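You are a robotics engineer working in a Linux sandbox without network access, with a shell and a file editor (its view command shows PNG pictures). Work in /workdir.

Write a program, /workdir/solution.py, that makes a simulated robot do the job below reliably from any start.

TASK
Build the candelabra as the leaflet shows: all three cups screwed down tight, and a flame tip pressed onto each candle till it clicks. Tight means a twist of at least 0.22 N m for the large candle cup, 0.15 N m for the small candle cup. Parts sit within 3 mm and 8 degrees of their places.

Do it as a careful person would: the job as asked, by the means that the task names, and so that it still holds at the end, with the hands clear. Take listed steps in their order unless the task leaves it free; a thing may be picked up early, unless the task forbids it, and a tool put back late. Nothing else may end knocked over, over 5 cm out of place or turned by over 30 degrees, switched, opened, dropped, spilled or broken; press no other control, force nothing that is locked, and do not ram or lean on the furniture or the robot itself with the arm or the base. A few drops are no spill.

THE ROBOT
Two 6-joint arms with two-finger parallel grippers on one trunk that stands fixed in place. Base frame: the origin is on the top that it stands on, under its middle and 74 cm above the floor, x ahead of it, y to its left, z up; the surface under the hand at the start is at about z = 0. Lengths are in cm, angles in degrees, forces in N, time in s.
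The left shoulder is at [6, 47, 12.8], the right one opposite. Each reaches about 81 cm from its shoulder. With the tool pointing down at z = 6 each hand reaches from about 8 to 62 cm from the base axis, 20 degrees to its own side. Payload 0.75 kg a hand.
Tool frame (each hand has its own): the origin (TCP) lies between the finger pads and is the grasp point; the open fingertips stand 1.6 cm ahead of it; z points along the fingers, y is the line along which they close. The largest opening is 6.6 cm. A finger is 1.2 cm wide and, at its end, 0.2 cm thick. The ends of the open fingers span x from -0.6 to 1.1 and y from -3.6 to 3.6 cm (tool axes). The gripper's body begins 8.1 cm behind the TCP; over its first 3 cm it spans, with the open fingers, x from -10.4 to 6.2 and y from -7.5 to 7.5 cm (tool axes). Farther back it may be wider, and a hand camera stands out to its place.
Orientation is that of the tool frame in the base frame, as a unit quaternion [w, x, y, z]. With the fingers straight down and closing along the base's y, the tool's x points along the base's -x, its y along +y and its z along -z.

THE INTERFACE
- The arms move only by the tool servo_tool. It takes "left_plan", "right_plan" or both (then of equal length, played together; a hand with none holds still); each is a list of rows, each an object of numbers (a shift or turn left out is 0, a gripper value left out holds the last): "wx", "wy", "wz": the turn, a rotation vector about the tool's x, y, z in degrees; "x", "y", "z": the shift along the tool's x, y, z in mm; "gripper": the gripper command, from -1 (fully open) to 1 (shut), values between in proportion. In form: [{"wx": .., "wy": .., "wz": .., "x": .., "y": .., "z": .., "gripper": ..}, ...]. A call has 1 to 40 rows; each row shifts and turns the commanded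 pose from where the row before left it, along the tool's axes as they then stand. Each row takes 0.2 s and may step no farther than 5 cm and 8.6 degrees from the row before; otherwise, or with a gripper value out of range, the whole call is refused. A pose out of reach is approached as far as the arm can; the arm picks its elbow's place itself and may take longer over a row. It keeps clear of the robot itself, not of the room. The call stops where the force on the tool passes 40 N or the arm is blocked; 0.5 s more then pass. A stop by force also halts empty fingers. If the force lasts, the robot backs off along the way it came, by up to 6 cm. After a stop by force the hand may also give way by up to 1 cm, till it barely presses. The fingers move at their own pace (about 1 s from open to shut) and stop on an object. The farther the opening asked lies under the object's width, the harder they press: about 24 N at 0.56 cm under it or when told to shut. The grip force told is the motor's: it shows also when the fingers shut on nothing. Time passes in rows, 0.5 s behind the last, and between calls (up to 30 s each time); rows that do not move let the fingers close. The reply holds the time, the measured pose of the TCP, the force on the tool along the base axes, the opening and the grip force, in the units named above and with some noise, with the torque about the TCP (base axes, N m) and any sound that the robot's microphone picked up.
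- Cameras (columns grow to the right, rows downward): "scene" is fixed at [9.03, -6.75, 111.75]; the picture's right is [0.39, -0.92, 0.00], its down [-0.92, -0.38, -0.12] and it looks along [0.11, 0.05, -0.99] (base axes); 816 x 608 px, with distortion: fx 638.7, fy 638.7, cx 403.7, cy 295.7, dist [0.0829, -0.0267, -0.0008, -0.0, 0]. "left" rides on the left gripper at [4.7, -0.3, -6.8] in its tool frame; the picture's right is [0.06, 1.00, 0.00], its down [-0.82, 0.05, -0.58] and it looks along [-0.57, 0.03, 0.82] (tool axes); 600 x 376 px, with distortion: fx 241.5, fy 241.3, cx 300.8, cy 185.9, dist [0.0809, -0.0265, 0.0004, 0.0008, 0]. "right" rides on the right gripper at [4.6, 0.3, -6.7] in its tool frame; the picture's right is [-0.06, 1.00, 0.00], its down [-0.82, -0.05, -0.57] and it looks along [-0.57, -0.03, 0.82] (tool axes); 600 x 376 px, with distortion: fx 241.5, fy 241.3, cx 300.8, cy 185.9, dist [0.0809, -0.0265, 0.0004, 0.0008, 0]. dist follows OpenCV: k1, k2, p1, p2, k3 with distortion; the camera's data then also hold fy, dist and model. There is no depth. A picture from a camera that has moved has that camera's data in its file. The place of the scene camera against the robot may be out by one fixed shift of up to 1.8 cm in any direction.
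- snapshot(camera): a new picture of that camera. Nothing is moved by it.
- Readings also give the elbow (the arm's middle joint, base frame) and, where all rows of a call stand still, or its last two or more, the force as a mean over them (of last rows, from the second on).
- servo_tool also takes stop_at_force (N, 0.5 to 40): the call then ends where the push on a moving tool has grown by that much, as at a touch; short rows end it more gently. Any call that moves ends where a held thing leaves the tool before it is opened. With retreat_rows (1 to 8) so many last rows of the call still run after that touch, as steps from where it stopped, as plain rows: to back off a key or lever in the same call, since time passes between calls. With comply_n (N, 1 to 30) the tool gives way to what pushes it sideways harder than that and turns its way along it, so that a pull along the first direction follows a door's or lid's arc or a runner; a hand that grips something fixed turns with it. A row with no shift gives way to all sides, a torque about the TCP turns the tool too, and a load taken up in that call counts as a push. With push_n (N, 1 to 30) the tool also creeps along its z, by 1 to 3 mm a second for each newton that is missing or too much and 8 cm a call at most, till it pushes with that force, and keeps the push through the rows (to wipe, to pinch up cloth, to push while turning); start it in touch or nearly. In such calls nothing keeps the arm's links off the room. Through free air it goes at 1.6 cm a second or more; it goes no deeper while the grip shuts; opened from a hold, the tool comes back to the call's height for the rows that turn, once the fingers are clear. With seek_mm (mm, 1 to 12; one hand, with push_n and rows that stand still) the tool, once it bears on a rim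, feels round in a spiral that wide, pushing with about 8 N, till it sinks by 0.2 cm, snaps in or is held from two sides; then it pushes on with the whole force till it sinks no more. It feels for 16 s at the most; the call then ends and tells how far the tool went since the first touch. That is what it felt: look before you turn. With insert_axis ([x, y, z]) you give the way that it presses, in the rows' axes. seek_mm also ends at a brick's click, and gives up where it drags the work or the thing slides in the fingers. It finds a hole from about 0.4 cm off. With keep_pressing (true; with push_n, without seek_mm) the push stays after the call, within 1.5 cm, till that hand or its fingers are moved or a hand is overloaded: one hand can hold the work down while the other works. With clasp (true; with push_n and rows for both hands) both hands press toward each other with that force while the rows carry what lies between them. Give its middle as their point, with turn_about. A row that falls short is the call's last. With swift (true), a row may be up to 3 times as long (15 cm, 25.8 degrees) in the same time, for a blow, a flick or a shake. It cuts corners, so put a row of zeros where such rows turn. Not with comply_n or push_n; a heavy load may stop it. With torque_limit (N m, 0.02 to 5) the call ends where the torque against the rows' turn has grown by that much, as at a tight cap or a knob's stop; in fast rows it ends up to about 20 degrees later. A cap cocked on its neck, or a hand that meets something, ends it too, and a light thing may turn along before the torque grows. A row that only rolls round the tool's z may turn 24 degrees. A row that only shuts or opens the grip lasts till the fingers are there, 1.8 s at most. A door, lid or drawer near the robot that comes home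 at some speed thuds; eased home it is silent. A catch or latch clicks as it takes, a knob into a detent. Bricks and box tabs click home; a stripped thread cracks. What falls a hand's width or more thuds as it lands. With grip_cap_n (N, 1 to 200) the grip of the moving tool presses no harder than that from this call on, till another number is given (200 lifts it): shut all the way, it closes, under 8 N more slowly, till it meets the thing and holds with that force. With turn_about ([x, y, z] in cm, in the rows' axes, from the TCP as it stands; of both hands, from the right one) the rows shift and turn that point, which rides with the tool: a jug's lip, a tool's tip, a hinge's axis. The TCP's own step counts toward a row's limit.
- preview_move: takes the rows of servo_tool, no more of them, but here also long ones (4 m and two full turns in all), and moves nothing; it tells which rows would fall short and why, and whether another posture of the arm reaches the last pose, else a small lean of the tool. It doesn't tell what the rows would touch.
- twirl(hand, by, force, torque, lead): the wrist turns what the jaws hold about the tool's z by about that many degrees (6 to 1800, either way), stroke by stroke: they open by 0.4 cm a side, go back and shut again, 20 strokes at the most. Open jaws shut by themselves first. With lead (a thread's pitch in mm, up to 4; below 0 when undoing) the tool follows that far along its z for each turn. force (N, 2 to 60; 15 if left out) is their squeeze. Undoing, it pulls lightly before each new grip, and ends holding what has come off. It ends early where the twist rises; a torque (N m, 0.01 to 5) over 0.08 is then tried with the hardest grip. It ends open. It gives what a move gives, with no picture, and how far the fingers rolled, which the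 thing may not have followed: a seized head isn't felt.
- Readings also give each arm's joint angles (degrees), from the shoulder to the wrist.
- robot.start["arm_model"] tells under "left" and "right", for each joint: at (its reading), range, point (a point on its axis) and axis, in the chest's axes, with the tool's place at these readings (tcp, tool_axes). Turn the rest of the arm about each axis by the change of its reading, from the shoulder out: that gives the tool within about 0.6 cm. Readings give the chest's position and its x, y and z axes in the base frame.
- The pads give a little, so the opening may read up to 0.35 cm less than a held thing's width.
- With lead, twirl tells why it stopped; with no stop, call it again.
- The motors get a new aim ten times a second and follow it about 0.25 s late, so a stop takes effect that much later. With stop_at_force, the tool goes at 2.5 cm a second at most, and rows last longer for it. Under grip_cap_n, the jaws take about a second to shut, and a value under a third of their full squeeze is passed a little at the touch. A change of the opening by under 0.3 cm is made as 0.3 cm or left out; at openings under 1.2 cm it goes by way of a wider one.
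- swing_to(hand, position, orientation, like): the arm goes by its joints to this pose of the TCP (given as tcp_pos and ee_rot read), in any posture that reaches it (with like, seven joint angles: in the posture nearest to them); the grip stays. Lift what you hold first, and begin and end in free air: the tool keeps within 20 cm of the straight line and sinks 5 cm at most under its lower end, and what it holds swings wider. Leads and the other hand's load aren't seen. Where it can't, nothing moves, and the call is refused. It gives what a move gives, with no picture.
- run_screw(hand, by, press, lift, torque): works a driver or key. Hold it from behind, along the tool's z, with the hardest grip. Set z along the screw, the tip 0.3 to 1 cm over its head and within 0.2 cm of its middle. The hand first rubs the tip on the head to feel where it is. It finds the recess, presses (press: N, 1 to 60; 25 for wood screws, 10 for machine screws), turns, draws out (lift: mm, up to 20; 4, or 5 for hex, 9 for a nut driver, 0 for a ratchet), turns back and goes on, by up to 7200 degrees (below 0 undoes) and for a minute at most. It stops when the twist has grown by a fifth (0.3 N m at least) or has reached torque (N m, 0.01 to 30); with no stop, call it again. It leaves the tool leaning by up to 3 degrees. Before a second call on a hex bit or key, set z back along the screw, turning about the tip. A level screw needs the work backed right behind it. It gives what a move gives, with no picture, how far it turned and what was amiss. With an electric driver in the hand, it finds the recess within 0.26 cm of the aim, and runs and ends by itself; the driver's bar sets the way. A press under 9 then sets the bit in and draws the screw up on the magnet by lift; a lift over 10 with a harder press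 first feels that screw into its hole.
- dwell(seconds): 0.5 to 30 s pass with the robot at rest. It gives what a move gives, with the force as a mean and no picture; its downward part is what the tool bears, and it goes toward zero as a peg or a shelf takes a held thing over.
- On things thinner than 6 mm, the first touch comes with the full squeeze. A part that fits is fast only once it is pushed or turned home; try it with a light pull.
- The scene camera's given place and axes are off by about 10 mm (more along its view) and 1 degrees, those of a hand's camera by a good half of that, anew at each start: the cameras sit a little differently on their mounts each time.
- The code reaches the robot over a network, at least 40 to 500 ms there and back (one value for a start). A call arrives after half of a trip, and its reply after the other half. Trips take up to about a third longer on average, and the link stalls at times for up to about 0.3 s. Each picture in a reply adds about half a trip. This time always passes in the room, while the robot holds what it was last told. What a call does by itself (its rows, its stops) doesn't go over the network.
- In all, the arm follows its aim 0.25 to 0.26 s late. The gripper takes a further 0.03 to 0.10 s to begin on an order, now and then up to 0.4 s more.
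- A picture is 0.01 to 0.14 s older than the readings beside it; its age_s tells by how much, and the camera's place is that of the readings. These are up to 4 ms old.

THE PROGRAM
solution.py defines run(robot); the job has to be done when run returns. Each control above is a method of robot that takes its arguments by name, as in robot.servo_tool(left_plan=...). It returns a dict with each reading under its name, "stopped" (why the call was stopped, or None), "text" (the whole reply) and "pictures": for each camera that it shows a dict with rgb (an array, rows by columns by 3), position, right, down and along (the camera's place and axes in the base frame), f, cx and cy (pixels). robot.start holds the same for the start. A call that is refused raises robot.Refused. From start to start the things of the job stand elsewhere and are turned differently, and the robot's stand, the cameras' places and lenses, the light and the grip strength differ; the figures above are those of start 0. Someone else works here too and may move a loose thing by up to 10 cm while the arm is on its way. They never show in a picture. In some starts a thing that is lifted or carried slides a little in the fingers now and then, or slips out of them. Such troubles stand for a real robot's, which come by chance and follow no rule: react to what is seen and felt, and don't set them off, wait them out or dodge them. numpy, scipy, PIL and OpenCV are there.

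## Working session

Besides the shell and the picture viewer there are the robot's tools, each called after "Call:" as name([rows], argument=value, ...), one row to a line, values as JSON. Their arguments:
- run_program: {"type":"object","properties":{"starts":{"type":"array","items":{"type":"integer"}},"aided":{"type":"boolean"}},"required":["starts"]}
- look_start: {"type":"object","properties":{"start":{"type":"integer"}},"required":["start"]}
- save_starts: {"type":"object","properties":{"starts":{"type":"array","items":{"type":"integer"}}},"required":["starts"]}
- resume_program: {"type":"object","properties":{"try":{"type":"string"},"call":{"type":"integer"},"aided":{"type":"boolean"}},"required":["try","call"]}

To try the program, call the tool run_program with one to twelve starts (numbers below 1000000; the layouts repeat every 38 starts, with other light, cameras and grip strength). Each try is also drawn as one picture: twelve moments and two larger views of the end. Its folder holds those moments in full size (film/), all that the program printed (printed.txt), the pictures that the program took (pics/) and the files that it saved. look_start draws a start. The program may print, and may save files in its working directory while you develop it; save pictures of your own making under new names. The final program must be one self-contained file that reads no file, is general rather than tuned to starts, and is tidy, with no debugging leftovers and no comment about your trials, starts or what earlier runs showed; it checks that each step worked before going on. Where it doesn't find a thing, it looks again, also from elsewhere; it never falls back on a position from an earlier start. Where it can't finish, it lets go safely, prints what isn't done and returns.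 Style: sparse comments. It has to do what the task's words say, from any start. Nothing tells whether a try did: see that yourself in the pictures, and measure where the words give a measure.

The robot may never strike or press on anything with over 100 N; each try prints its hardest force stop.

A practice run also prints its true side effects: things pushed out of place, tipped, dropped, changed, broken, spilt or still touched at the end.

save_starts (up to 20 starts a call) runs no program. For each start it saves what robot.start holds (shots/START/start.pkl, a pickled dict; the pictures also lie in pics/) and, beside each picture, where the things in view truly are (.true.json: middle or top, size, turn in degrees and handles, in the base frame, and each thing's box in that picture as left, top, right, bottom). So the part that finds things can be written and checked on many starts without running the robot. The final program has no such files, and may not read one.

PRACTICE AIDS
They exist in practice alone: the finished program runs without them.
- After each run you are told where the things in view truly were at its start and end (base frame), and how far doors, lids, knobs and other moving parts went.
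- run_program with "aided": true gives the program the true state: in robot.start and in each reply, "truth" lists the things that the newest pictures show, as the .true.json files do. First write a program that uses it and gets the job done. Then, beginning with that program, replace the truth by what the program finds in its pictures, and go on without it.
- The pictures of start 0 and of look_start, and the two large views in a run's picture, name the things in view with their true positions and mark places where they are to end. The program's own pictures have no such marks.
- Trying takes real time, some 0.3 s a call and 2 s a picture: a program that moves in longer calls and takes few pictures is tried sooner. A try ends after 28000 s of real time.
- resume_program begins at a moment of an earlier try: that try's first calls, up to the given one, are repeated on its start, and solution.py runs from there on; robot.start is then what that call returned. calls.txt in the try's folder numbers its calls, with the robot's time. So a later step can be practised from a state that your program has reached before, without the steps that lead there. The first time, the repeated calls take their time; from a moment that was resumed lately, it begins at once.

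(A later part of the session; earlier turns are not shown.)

```bash
cd /workdir; cat src/h_bench.py src/i_grasp.py
```

```text
# ---------------------------------------------------------------- the bench: what is where

# Where the left hand looks from: x, y, z, heading, tilt. The right hand mirrors it.
SURVEY = [(33, 29, 26, 105, 0), (28, 30, 26, 90, 0), (39, 34, 22, 45, 30), (44, 21, 28, 0, 0), (22, 20, 26, -45, 40),
          (30, 24, 26, -75, 0), (33, 11, 26, -90, 0), (38, 20, 26, -105, 35), (33, 42, 22, -135, 0),
          (42, 54, 22, -120, 0), (28, 21, 26, 165, 15)]
REST = (27, 45, 24, -30, 0)


def pillar(x, y, radius, low, high):
    return np.vstack([ring(radius, z, 1.5) for z in np.arange(low, high, 1.5)]) + [x, y, 0]


STAND = np.vstack([pillar(0, 0, 4.8, 0.5, 12), pillar(0, 0, 3, 12, 65)]
                  + [pillar(6, y, radius, 1, high) for y in (47, -47) for radius, high in ((11, 2), (7.5, 22))])
UNSEEN = np.vstack([corners(range(8, 48, 2), range(-22, 22, 2), [20]), corners(range(53, 70, 2), range(-40, 40, 2), [10, 18, 26])])


def station(arm, x, y, z, heading, tilt):
    return max(arm.solutions(placed(pointing(heading * arm.side, tilt), (x, y * arm.side, z))), key=lambda q: q[4])


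KIT = ['vase', 'bead', 'hub', 'upper column', 'large pan', 'large cup'] + ['arm', 'small pan', 'small cup'] * 2 \
    + ['candle', 'flame'] * 3
GRID_SHAPE = 80, 134
GRID = corners(*map(range, GRID_SHAPE), [0]) - [6, 70, 0]


def find_foot(sights, extra=()):
    large = [spot for sight in sights for spot in brass_spots(sight) if spot.area > 55 and spot.place[0] < 52]
    spots = max(grouped(large, 9), key=len, default=[])
    if len(spots) < 2:
        return None
    foot = Part('foot', shift(np.median([spot.place for spot in spots], 0) * [1, 1, 0]))
    plate = Body(SHAPES['foot'][:1], foot.chain)
    Fit([spot.sight.showing([plate]) for spot in spots] + list(extra), (35, 30, 25, 20, 15, 10, 8, 6, 4))
    return foot


def calibrate(arms, sights):
    """Finds the foot and the parts, and with them how the arms and cameras truly stand."""
    grips = []
    for arm in arms:
        own = [sight for sight in sights if sight.arm is arm]
        arm.table = table_colour(own)
        grips.append(finger_sight(arm, own))
        if Fit(grips[-1:], (60, 50, 40, 30, 20, 15, 10, 8, 6, 5, 4, 3, 2, 2)).score() < 0.5:
            raise Trouble(f'the {arm.name} camera does not show its fingers')
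    foot = find_foot(sights, grips)
    if foot is None:
        raise Trouble('the foot is not to be seen')
    bundle(sights, [foot], grips, (8, 6, 5, 4, 3, 2))
    links = [var for arm in arms for var in arm.calibration()]
    slack = [sight.hand[-1] for sight in sights]
    with spreads(links, 0), spreads(slack, 3):
        parts = [foot] + identify(sights, list(KIT), [foot], False)
    bundle(sights, parts, grips, (6, 5, 4, 3, 2, 1.5))
    for var in links:
        var.spread = np.zeros(6)
    for arm in arms:
        arm.adopt_calibration()
    return parts


def clutter(sights, parts):
    """How high anything but the parts may stand on each cell of the grid."""
    votes = np.zeros((2, 2, len(GRID)))
    for sight in sights:
        bright, red, blue = tints(sight)
        bare = (blue > -0.2) & (blue < 0.09) & (abs(red) < 0.15) & (bright > -0.6)
        rack = (bright < -0.3) & (bright > -1.8) & (red > 0) & (blue > -0.3) & (blue < 0.45)
        blocked = taken_up(sight, parts)
        for tally, mask, height in zip(votes, (bare, rack), (0, RACK)):
            rays = GRID + Z * height - sight.pose[:3, 3]
            pixels = sight.project(GRID + Z * height)
            seen = np.flatnonzero(sight.inside(pixels) & (unit(rays) @ sight.pose[:3, 2] > 0.4) & (unit(rays)[:, 2] < -0.4))
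            column, row = pixels[seen].round().astype(int).T
            tally[0, seen] += mask[row, column] & ~blocked[row, column]
            tally[1, seen] += ~blocked[row, column]
    (bare, looks), (rack, rack_looks) = votes.reshape(2, 2, *GRID_SHAPE)
    rack = ndimage.binary_opening(rack > 0.6 * rack_looks, np.ones((2, 2)))
    rack = ndimage.binary_closing(rack, np.ones((7, 7)))
    beneath = (cKDTree(np.vstack([p.cloud()[:, :2] for p in parts])).query(GRID[:, :2])[0] < 2).reshape(GRID_SHAPE)
    unknown = (bare <= 0.3 * looks) & ~rack & ~beneath
    bulk = ndimage.binary_closing(ndimage.binary_opening(unknown, np.ones((3, 3))), np.ones((3, 3)))
    slope = np.where((GRID[:, 0] > 46) & (abs(GRID[:, 1]) < 45), 2.5, 0.8)
    return np.maximum(slope * ndimage.distance_transform_edt(bulk).ravel(), RACK * (rack | unknown).ravel())


class Bench:
    """The two arms among the parts."""

    def __init__(self, robot):
        self.link = Link(robot)
        self.arms = [Arm(self.link, 'left', 1), Arm(self.link, 'right', -1)]
        self.parts, self.work, self.fixed = [], [], np.vstack([STAND, UNSEEN])
        self.site, self.focus, self.failed = np.eye(4), np.zeros(3), []

    def other(self, arm):
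        return self.arms[arm is self.arms[0]]

    def standing(self, *skip):
        return [part for part in self.parts if part not in skip and all(part is not arm.held for arm in self.arms)]

    def loose(self, kind=None):
        return [part for part in self.standing(*self.work) if kind in (None, part.kind)]

    def near(self, point, within, *skip):
        return [part for part in self.standing(*skip) if norm(part.cloud() - point, axis=1).min() < within]

    def obstacles(self, *skip):
        return np.vstack([self.fixed] + [part.cloud() for part in self.standing(*skip)])

    def space(self, arm, *avoid):
        return Space(arm, np.vstack([self.obstacles(), self.other(arm).cloud(), *avoid]), load=arm.load())

    def go(self, arm, q):
        space = self.space(arm)
        if not any(all(arm.travel(stop) for stop in space.route(q)) for _ in range(3)):
            raise Trouble(f'the {arm.name} arm does not follow its way')

    def rest(self, arm):
        q, other = station(arm, *REST), self.other(arm)
        if abs(arm.joints - q).max() > 5:
            try:
                self.go(arm, q)
            except Blocked:
                self.go(other, station(other, *REST))
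                self.go(arm, q)

    def look(self, arm):
        sight = arm.look()
        sight.bodies += self.other(arm).bodies()[:2]
        return sight

    def missing(self):
        return list((collections.Counter(KIT + ['foot']) - collections.Counter(p.kind for p in self.parts)).elements())

    def revise(self, sights, fallen):
        """Drops the loose parts that are not where they were, and looks for the missing ones."""
        for part in self.loose():
            views = best_views(sights, part.centre)
            if views and norm(views[0].pose[:3, 3] - part.centre) < 42:
                part.lay(part.pose)
                score = settle(part, views, CLOSE[2:], self.near(part.centre, 10, part))
                note('review', part.kind, score, part.centre)
                if score < 0.4:
                    self.parts.remove(part)
        if 'foot' in self.missing():
            self.parts += filter(None, [find_foot(sights)])
        with spreads([sight.hand[-1] for sight in sights], 2):
            found = identify(sights, self.missing(), self.parts, fallen)
        self.parts += found
        for part in self.loose():
            part.ground()
        note('found', [(p.kind, p.centre, between(p.pose[:3, 2], Z)) for p in found], self.missing(), sights, self.parts)

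    def tour(self, higher):
        sights = []
        self.rest(self.arms[1])
        for arm in self.arms:
            for view in SURVEY:
                self.go(arm, station(arm, *np.add(view, [0, 0, 1.5 * higher, 0, 0])))
                sights.append(self.look(arm))
            self.rest(arm)
        return sights

    def survey(self):
        for arm in self.arms:
            arm.travel(arm.joints - [0, 9, 0, 0, 0, 0])
        for count in range(3):
            try:
                sights = self.tour(count)
                self.parts = calibrate(self.arms, sights)
                break
            except Trouble as trouble:
                print(f'Trouble: {trouble}.')
                for var in self.arms[0].calibration() + self.arms[1].calibration():
                    var.T = var.prior
        else:
            raise Trouble('the bench could not be made out')
        self.revise(sights, False)
        heights = clutter(sights, self.parts)
        tops = (GRID + Z * heights[:, None])[heights > 0]
        racks = tops[(tops[:, 2] == RACK) & (abs(tops[:, 0] - 32) < 18) & (abs(tops[:, 1]) < 45)]
        self.fixed = np.vstack([STAND, tops] + [racks + step for step in (X / 2, Y / 2, (X + Y) / 2)])
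# ---------------------------------------------------------------- choosing how to hold a part

# Per kind: the point between the pads, the width there, how far the fingertips pass it, and their best tilt from its axis.
Grip = collections.namedtuple('Grip', 'point width depth tilt')
GRIPS = {'foot': Grip(17 * Z, 0.78, 0.9, 30), 'vase': Grip(2.5 * Z, 3.76, 0.7, 45), 'bead': Grip(1.05 * Z, 3.2, 0.5, 30),
         'hub': Grip(1.6 * Z, 5.4, 0.7, 30), 'upper column': Grip(3.3 * Z, 2.1, 0.7, 30),
         'large pan': Grip(0.78 * Z, 5.8, 0.4, 20), 'small pan': Grip(0.78 * Z, 4.6, 0.4, 20),
         'large cup': Grip(2.4 * Z, 3.3, 0.8, 0), 'small cup': Grip(2.4 * Z, 2.7, 0.8, 0),
         'arm': Grip(STUD * X + 4.69 * Z, 1.8, 0.4, 60), 'candle': Grip(3.9 * Z, 2.0, 0.6, 25),
         'flame': Grip(1.1 * Z, 1.5, 0.6, 20)}
TILTS = (0, 15, 25, 35, 45, 55, 65, 80)
SPINS = [turn(Z * angle) for angle in range(0, 360, 15)]
SIDEWAYS = [a for a in range(0, 360, 15) if abs(a % 180 - 90) <= 30]
STANDOFF = 6


@functools.cache
def grasp(kind, heading, tilt, roll):
    """The tool's pose in the part's frame."""
    point, width, depth, _ = GRIPS[kind]
    pad = np.array([0.3 * (tilt > 0), 0, 1.6 - (depth if tilt < 40 else min(depth, max(0.25, width / 2 - 0.5)))])
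    if tilt > 90:
        point, pad = Z * min(point[2] + 0.7 * depth, CLOUDS[kind][:, 2].max() - 0.15), np.array([0.85 if roll else -0.2, 0, 1.6])
    return shift(point) @ pointing(heading, tilt, roll) @ shift(-pad)


def gape(kind, extra=None):
    return min(WIDEST, GRIPS[kind].width + (extra or (1.4 if kind == 'arm' else 2.2)))


class Seat:
    """Where a part may go: poses that are all equally good, and from how high it has to come down to them."""

    def __init__(self, poses, rise=3.0, fall=0.0, tilts=TILTS, headings=range(0, 360, 15), grips=None):
        self.poses, self.rise, self.fall = poses, rise, fall
        self.tilts, self.headings, self.grips = tilts, headings, grips


class Plan:
    def __init__(self, cost, arm, grip, pick, pose, put, fall):
        self.cost, self.arm, self.grip, self.pick, self.pose, self.put, self.fall = cost, arm, grip, pick, pose, put, fall


class Chooser:
    """Finds the best way for one arm to take a part and bring it to a seat."""

    def __init__(self, arm, kind, points, failed):
        self.arm, self.kind, self.failed, self.memory = arm, kind, failed, {}
        self.open = Space(arm, points, gape(kind))
        self.narrow = Space(arm, points, gape(kind, 1.0))
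        self.itself = Space(arm, CLOUDS[kind] + 50 * Z, gape(kind))

    def recall(self, method, T, *more, guess=None):
        """A method's answer for a pose, worked out once; or, till then, the guess if one is given."""
        key = (method.__name__, *more, (T.round(2) + 0.0).tobytes())
        if key not in self.memory and guess is None:
            self.memory[key] = method(T, *more)
        return self.memory.get(key, guess)

    def posture(self, T, rise):
        """The strain and the joints for a tool pose, with room to draw back and to rise."""
        options = []
        for q in self.arm.solutions(T) if T[2, 2] < 0.1 else []:
            near = [nearest(self.arm.solutions(P), q) for P in (T @ shift(-STANDOFF * Z), shift(rise * Z) @ T)]
            if all(p is not None and p[4] * q[4] > 0 and abs(p - q).max() < 45 for p in near):
                options.append((max(map(strain, near + [q])) + 3 * (q[4] < 0) + (q[3] / 100) ** 2, q))
        return min(options, key=first, default=(np.inf, None))

    def crowding(self, space, poses, q):
        least = np.full(2, 9.0)
        for T in poses:
            least = np.minimum(least, space.gaps(T))
            if least[0] < 0.12 or least[1] < 0.6:
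                return np.inf
        if space.forearm_gap(q) < 1.5 or not all(self.arm.allowed(shift(-0.3 * Z) @ T, q) for T in poses[:3:2]):
            return np.inf
        return 0.4 / (least[0] + 0.3) + 1.5 / (least[1] + 0.3)

    def fits(self, grip):
        return all(min(self.itself.gaps(shift(50 * Z) @ grip @ shift(-d * Z))) > 0.15 for d in (0, 1.5, 3))

    def taking(self, T):
        poses = [T @ shift(-d * Z) for d in (0, 2, 4, STANDOFF)] + [shift(4 * Z) @ T]
        repeats = sum(norm(twist(inv(T) @ F) * [10, 10, 10, 1, 1, 1]) < 45 for F in self.failed)
        return 3 * repeats + self.crowding(self.open, poses, self.recall(self.posture, T, 4)[1])

    def putting(self, T, rise, most):
        """The crowding on the way down, and how far the part has to be left to slide by itself."""
        q = self.recall(self.posture, T, rise)[1]
        for fall in np.arange(most % 1, most + 0.1, 1.0):
            low = shift(fall * Z) @ T
            poses = [low @ shift(-d * Z) for d in (0, 2, 4)] + [shift(h * Z) @ T for h in np.arange(fall + 2, rise, 2.5)]
            cost = self.crowding(self.narrow, poses, q)
            if cost < np.inf:
                return cost + 0.6 * fall, fall
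        return np.inf, 0

    def best(self, pose, seat, limit=25.0):
        """The best plan from where the part lies; where the seat names grips, it is in the hand already."""
        rise, grips, pairs = seat.rise, seat.grips, []
        for tilt, grip in grips or [(tilt, grasp(self.kind, heading, tilt, roll)) for tilt in seat.tilts
                                    for heading in seat.headings for roll in (0, 180)]:
            goals = [goal for goal in seat.poses
                     if self.recall(self.putting, goal @ grip, rise, seat.fall, guess=(0, 0))[0] < limit
                     and self.recall(self.posture, goal @ grip, rise, guess=(0, 0))[0] < limit]
            if goals and self.recall(self.taking, pose @ grip, guess=0) < limit:
                skew = (min(tilt, 180 - tilt) - GRIPS[self.kind].tilt) / 25
                cost = 0 if grips else 0.6 * self.recall(self.posture, pose @ grip, 4)[0] + skew ** 2
                pairs += [(cost + self.recall(self.posture, goal @ grip, rise)[0], grip, goal) for goal in goals if cost < limit]
        plan = None
        for cost, grip, goal in sorted(pairs, key=first):
            if cost + 0.5 > limit:
                break
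            if not grips and self.recall(self.putting, goal @ grip, rise, seat.fall, guess=(0, 0))[0] < limit:
                cost += self.recall(self.taking, pose @ grip) if self.recall(self.fits, grip) else np.inf
            if cost < limit:
                extra, fall = self.recall(self.putting, goal @ grip, rise, seat.fall)
                if cost + extra < limit:
                    limit = cost + extra
                    plan = Plan(limit, self.arm, grip, self.recall(self.posture, pose @ grip, 4)[1], goal,
                                self.recall(self.posture, goal @ grip, rise)[1], fall)
        return plan
```

```bash
cd /workdir; cat src/j_skills.py src/k_fetch.py
```

```text
# ---------------------------------------------------------------- looking at, taking and holding parts

VIEWS = [pointing(heading, tilt, roll) @ shift(-far * Z) for heading in range(0, 360, 20) for tilt in (0, 15, 30, 45, 60, 75)
         for roll in (0, 60, 120, -120, -60) for far in (6, 10, 15, 21)]
WAIST = 12


def level(T):
    """The link that carries the candelabra at its waist, set upright on the table."""
    return shift((*T[:2, 3], WAIST)) @ turn(Z * bearing(T[:, 0]))


class Hands(Bench):
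    def vantage(self, arm, patch, avoid=(), unlike=None, margin=2.0, slant=55):
        """A posture with a clear, slanting view of some points, and with another bearing than the eye unlike."""
        point, space = patch.mean(0), self.space(arm, *avoid)
        blockers = [part.body(0) for part in self.near(point, 10)] + self.other(arm).bodies()
        options, best = [], (np.inf, None)
        for T in shift(point) @ VIEWS:
            ray = (T @ arm.mount.T)[:3, 3] - point
            cost = ((between(ray, Z) - slant) / 15) ** 2 + norm(ray) / 4
            if unlike is not None:
                cost += 6 * np.cos(np.radians(bearing(ray) - bearing(unlike - point))) ** 2
            options += [(cost + strain(q) + 3 * (q[4] < 0) + abs(q - arm.joints).sum() / 100, T, q) for q in arm.solutions(T)]
        for cost, T, q in sorted(options, key=first):
            if cost > best[0]:
                break
            if space.room(q) > margin:
                best = min(best, (cost + 12 * (1 - arm.imagine(T, blockers).sees(patch).mean()), q), key=first)
        if best[1] is None:
            raise Trouble(f'the {arm.name} hand finds no place to look from')
        return best[1]

    def resight(self, arm, part, steady=True):
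        """Looks at a part before taking it. Returns its pose as this arm will meet it."""
        sight, before, expected = self.look(arm), part.pose, part.centre
        if part in self.work:
            self.gauge(arm, [sight], expected)
            return part.pose
        part.lay(before, steady)
        with spreads(sight.hand[-1:], 2):
            score = settle(part, [sight], CLOSE, self.near(expected, 8, part))
        note('resight', part.kind, score, sight, part)
        if score < 0.45:
            self.parts.remove(part)
            raise Trouble(f'the {part.kind} is not where it was')
        felt = resolve(sight.hand[:-1])[0] @ inv(resolve(sight.hand)[0]) @ part.pose
        part.ground()
        if norm(part.centre - expected) > 1.2:
            raise Trouble(f'the {part.kind} has moved')
        return felt

    def take(self, plan, part):
        arm = plan.arm
        self.focus = part.centre
        self.rest(self.other(arm))
        arm.grip(WIDEST)
        self.go(arm, arm.posture(part.pose @ plan.grip @ shift(-STANDOFF * Z), plan.pick))
        arm.way_out = [arm.pose]
        for distances in ((4.5, 3), (2, 1.2, 0.6, 0.2, 0, 0, 0)):
            goal = self.resight(arm, part) @ plan.grip
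            arm.grip(gape(part.kind))
            left = arm.creep(goal, goal[:3, 2], distances, Z, free=0, give=0.8)
        self.failed.append(goal)
        note('reached', left, arm.error(goal))
        if left > 0.5:
            raise Trouble(f'the fingers do not get round the {part.kind}')
        arm.grip(0)
        if not arm.holds(part):
            raise Trouble(f'the fingers missed the {part.kind}')
        arm.held, arm.hold, arm.way_out = part, inv(plan.grip), []
        self.failed.pop()

    def lift(self, arm):
        arm.creep(shift(4 * Z) @ arm.pose, Z, (3.7, 3.3, 2.7, 1.5, 0))
        self.check_hold(arm)

    def check_hold(self, arm, sight=None):
        """Measures how the part sits in the fingers; it may have swung about their line of closing."""
        sight, fits = sight or self.look(arm), []
        for swing, reaches, doubt in ((1, CLOSE[2:], 0), (1, (25, 20, 16) + CLOSE, 0.02), (20, (25, 20, 16) + CLOSE, 0.06)):
            links = arm.hold_links(swing)
            view = sight.showing([Body(SHAPES[arm.held.kind], sight.hand + links)])
            fits.append((Fit([view], reaches).score() - doubt, resolve(links)[0]))
            note('hold', arm, fits[-1][0], view, twist(inv(links[0].prior) @ links[0].T), swing)
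        score, arm.hold = max(fits, key=first)
        if not arm.holds(arm.held) or score < 0.3:
            raise Trouble(f'the {arm.held.kind} slipped in the fingers')

    def viewpoints(self, arm, hover, point):
        """Two tool poses near hover from which the camera sees a point past the part that it holds."""
        space, patch, options = self.space(arm), point + ring(0.7, 0, 0.8), []
        for offset in np.vstack([ring(2, 0, 1.5), ring(3.5, 0.5, 2.3), ring(5, 1, 2.6)]):
            T = shift(offset) @ hover
            view, q = arm.imagine(T), nearest(arm.solutions(T), arm.joints)
            if q is not None and abs(q - arm.joints).max() < 40 and min(space.gaps(T)) > 0.7:
                seen = view.sees(patch) & view.inside(view.project(patch), 25)
                options.append((seen.mean() - 0.03 * norm(offset) - 0.1 * strain(q), T, point - view.pose[:3, 3]))
        pairs = [(a[0] + b[0] + min(between(a[2], b[2]), 25) / 25, a[1], b[1]) for a, b in itertools.combinations(options, 2)]
        for _, A, B in sorted(pairs, key=first)[::-1]:
            if all(min(space.gaps(blend(P, Q, t))) > 0.6 for P, Q in ((hover, A), (A, B), (B, hover)) for t in (0.33, 0.67)):
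                return A, B
        return [hover]

    def gauge(self, arm, sights, point):
        """Fits the work, and the part held, to some sights, as this arm meets them. Tells how well each part shows."""
        work = {part: part.body() for part in self.standing() if part in self.work}
        links, views = arm.hold_links(1) if arm.held else [], []
        footing = self.work[0].chain[0]
        footing.prior = level(footing.T)
        for sight in sights:
            hand = sight.hand if sight.arm is arm else sights[0].hand
            views.append(sight.showing([*work.values()] + ([Body(SHAPES[arm.held.kind], hand + links)] if links else [])))
        with spreads([s.hand[-1] for s in sights], 3), spreads([s.hand[-1] for s in sights if s.arm is arm], 0.03):
            fit = Fit(views, CLOSE)
        note('gauge', arm, fit, views, self.work[0], point, links, work)
        if fit.score(*(work[part] for part in self.near(point, 5) if part in work)) < 0.3:
            footing.T = level(self.site)
            raise Trouble('the candelabra is not where it was')
        if links:
            arm.hold = resolve(links)[0]
        self.site = shift(-WAIST * Z) @ level(footing.T)
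        return {part: fit.score(body) for part, body in work.items()}

    def locate(self, sights, reach):
        """Finds the candelabra anew after it may have slid by up to reach, and spun."""
        footing = self.work[0].chain[0]

        def skin(parts):
            return [thinned(apply(inv(footing.T) @ part.pose, SKINS[part.kind]), 1.0) for part in parts if part.kind in SKINS]

        def vote(points, moves, known):
            poses = np.array([shift(v) @ level(footing.T) @ turn(Z * angle) for v, angle in moves])
            cloud = np.einsum('nij,mj->nmi', poses[:, :3, :3], np.vstack(points)) + poses[:, None, :3, 3]
            worth = sum(sample(brass_votes(sight, known), sight.project(cloud)).mean(1) for sight in sights)
            footing.T = poses[(worth - [0.01 * norm(v) + 0.003 * abs(angle) for v, angle in moves]).argmax()]

        column = [ring(5.8, 0.6 - WAIST, 1), ring(3.5, 1.8 - WAIST, 1.5), *skin(self.work[:7])]
        for span, step in ((reach, 1), (0.75, 0.25)):
            vote(column, [(v, 0) for v in corners(*[np.arange(-span, span + 0.1, step)] * 2, [0])], self.loose())
        if len(self.work) > 7:
            vote(skin(self.work[7:]), [(0 * Z, angle) for angle in range(-40, 41, 2)], self.loose() + self.work[:7])
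        sights = best_views(sights, footing.T[:3, 3] - 4 * Z, 3) or sights
        self.gauge(sights[0].arm, sights, footing.T[:3, 3])
        if 3 < len(self.work) <= 7:
            footing.T = footing.T @ turn(Z * socket_bearing(self.work[3].pose, sights))
            self.gauge(sights[0].arm, sights, footing.T[:3, 3])

    def overlook(self, arm):
        """Looks at the whole candelabra."""
        hub = self.work[3].pose
        patch = np.vstack([corners((-SOCKET, SOCKET), (-0.3, 0.3), [2.9]), ring(4, -7.5, 6), corners((-8, 8), [0], [7.5])])
        self.go(arm, self.vantage(arm, apply(hub, patch), margin=3.5))
        arm.grip(WIDEST)
        self.locate([self.look(arm)], 3)

    def lower(self, arm, target, heights, free, give=0.3, leak=0.0):
        """Lowers the held part toward a pose, through these heights over it. Returns the height reached."""
        return arm.creep(target @ inv(arm.hold), -Z, heights, arm.hold[:3, 3], free, give, leak=leak)

    def release(self, arm, back=4.0):
        arm.grip(gape(arm.held.kind, 1.0))
        arm.held, arm.way_out = None, []
        goal = arm.pose @ shift(-back * Z)
        arm.creep(goal, -goal[:3, 2], np.linspace(back, 0, 5)[1:])
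# ---------------------------------------------------------------- bringing parts within reach, and finding them again

SPOTS = corners(range(10, 46, 2), range(-40, 40, 2), [0])


def laid(kind, spot, attitudes, spins=SPINS):
    """Poses of a part on the table at a spot, in these attitudes."""
    centred = [placed(T, 0) @ shift(-CENTRES[kind]) for T in attitudes]
    return [shift(spot - Z * apply(T, CLOUDS[kind])[:, 2].min()) @ spin @ T for T in centred for spin in spins]


def resting(kind, spot):
    """The ways in which a part may be left at a spot on the table."""
    if kind == 'arm':
        return laid(kind, spot, [turn(v) for v in (90 * X, -90 * X, 28.5 * Y)], SPINS[::2])
    return laid(kind, spot, [np.eye(4)])


def footprint(site):
    """The table under the finished candelabra."""
    return apply(site, np.vstack([ring(6, 0, 1), ring(3, 0, 1), ring(2.5, 0, 1) + 8 * X, ring(2.5, 0, 1) - 8 * X, 0 * Z]))


def cheapest(choosers, pose, seat, limit=25.0):
    plan = None
    for chooser in choosers:
        plan = chooser.best(pose, seat, plan.cost if plan else limit) or plan
    return plan


class Fetcher(Hands):
    def choosers(self, part):
        points = self.obstacles(part)
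        return [Chooser(arm, part.kind, points, self.failed) for arm in self.arms]

    def free_spots(self, part, near, count):
        """Open places on the table, spread out, the best first."""
        size, taken = np.ptp(CLOUDS[part.kind][:, 0]) / 2, self.obstacles(part)
        if part.kind != 'foot':
            taken = np.vstack([taken, footprint(self.site)])
        room = cKDTree(taken[:, :2]).query(SPOTS[:, :2])[0] - size
        cost, spots = norm(SPOTS - near, axis=1) / 8 + 12 / room.clip(0.1, 8), []
        for spot in SPOTS[cost.argsort()][:(room > 2.5).sum()]:
            if all(norm(spot - other) > 6 for other in spots):
                spots.append(spot)
        return spots[:count]

    def relay(self, part, choosers, seat, limit):
        """A plan that takes a part to a spot from where it can be taken to its seat."""
        best = None
        for spot in self.free_spots(part, self.site[:3, 3] * [1, 0, 0], 8):
            poses = resting(part.kind, spot)
            for group in [[T] for T in poses] if part.kind == 'arm' else [poses]:
                second = cheapest(choosers, group[0], seat, min(limit, 12))
                opener = second and cheapest(choosers, part.pose, Seat(group), limit - second.cost)
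                if opener:
                    best, limit = opener, opener.cost + second.cost
            if best and limit < 9:
                break
        return best

    def fetch(self, parts, seat):
        """Takes one of these parts in a hand that can bring it to the seat."""
        for _ in range(5):
            options = []
            for part in parts:
                choosers = self.choosers(part)
                plan = cheapest(choosers, part.pose, seat)
                options.append((plan.cost if plan else 28 + norm(part.centre - self.site[:3, 3]) / 99, plan, part, choosers))
            for cost, plan, part, choosers in sorted(options, key=first):
                detour = self.relay(part, choosers, seat, cost - 3) if cost > 8 else None
                detour = detour or (None if plan else self.upending(part, choosers))
                if detour or plan:
                    break
            else:
                self.make_room(part)
                continue
            note('plan', part, detour or plan, not detour)
            self.take(detour or plan, part)
            self.lift((detour or plan).arm)
            if not detour:
                return plan
            self.set_down(detour)
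            parts = [part]
        raise Trouble(f'the {part.kind} does not come within reach')

    def upending(self, part, choosers):
        """A plan that lays a part that is upside down on its side; a pan then topples upright."""
        best, lean = None, 78 if 'pan' in part.kind else 90
        for spot in self.free_spots(part, part.centre * [1, 1, 0], 6) if part.pose[2, 2] < -0.5 else []:
            seat = Seat(laid(part.kind, spot, [turn(Y * lean)]), 4, 1, (130, 135, 140), [0])
            for spin in SPINS:
                if plan := cheapest(choosers, part.pose @ spin, seat, best.cost if best else 25):
                    best, plan.grip, plan.pose = plan, spin @ plan.grip, plan.pose @ inv(spin)
        return best

    def make_room(self, part):
        """Moves the nearest loose thing away from a part that the fingers cannot get round."""
        self.focus = apply(part.pose, GRIPS[part.kind].point)
        others = self.near(self.focus, GRIPS[part.kind].width / 2 + 3, part, *self.work)
        if not others:
            self.parts.remove(part)
            raise Trouble(f'neither hand can take the {part.kind} to its place')
        self.put_aside(min(others, key=lambda other: norm(other.centre - self.focus)))

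    def set_down(self, plan):
        arm, part = plan.arm, plan.arm.held
        self.focus = plan.pose[:3, 3]
        self.go(arm, arm.posture(shift((3 + plan.fall) * Z) @ plan.pose @ inv(arm.hold), plan.put))
        self.check_hold(arm)
        self.lower(arm, shift(plan.fall * Z) @ plan.pose, (2.2, 1.5, 1, 0.6, 0.3, 0.1, -0.1, -0.3), 0.5, 0.25)
        part.lay(placed(plan.pose, [*(arm.pose @ arm.hold)[:2, 3], plan.pose[2, 3]]))
        self.release(arm)
        self.resight(arm, part, False)

    def put_aside(self, part, arm=None):
        """Moves a part, from the table or from this arm's hand, to a free spot."""
        choosers = [c for c in self.choosers(part) if arm in (None, c.arm)]
        pose = arm.pose @ arm.hold if arm else part.pose
        spots = self.free_spots(part, pose[:3, 3] * [1, 1, 0], 12)
        for poses in [resting(part.kind, spot) for spot in spots] + [laid(part.kind, spot, [pose]) for spot in spots]:
            plan = cheapest(choosers, pose, Seat(poses, 4, 1, grips=arm and [(0, inv(arm.hold))]), 14)
            if plan:
                note('plan', part, plan, 'aside')
                if arm is None:
                    self.take(plan, part)
                    self.lift(plan.arm)
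                return self.set_down(plan)
        raise Trouble(f'there is no free spot for the {part.kind}')

    def review(self, sights):
        if self.work and best_views(sights, self.work[0].centre):
            with contextlib.suppress(Trouble):
                self.locate(sights, 11)
        self.revise(sights, True)

    def search(self, kind=None):
        """Looks the table over, from where the trouble was outward, till nothing of this kind is missing."""
        sights = []
        for arm in self.arms[::1 if self.focus[1] > 0 else -1]:
            self.rest(self.other(arm))
            arm.grip(WIDEST)
            space = self.space(arm)
            stations = [q for q in (station(arm, *view) for view in SURVEY) if space.room(q) > 2.5]
            stations.sort(key=lambda q: -self.prospect(arm.imagine(arm.frame(q))))
            for group in (stations[:3], self.lookouts(arm), stations[3:]):
                for q in group:
                    self.go(arm, q)
                    sights.append(self.look(arm))
                self.review(sights)
                if not any(kind in (None, other) for other in self.missing()):
                    return

    def lookouts(self, arm):
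        """Postures that show the table round the foot, where the stations' view is blocked."""
        for point in self.work[0].pose[:3, 3] + ring(9, 1, 10) if self.work else []:
            with contextlib.suppress(Trouble):
                yield self.vantage(arm, point + ring(3.5, 0, 3), margin=6, slant=30)

    def prospect(self, view):
        """How well a view shows the table round the trouble."""
        patch = self.focus * [1, 1, 0] + np.vstack([ring(2, 0, 2), ring(8, 0, 5)])
        return view.sees(patch).mean() / norm(view.pose[:3, 3] - patch.mean(0))
```

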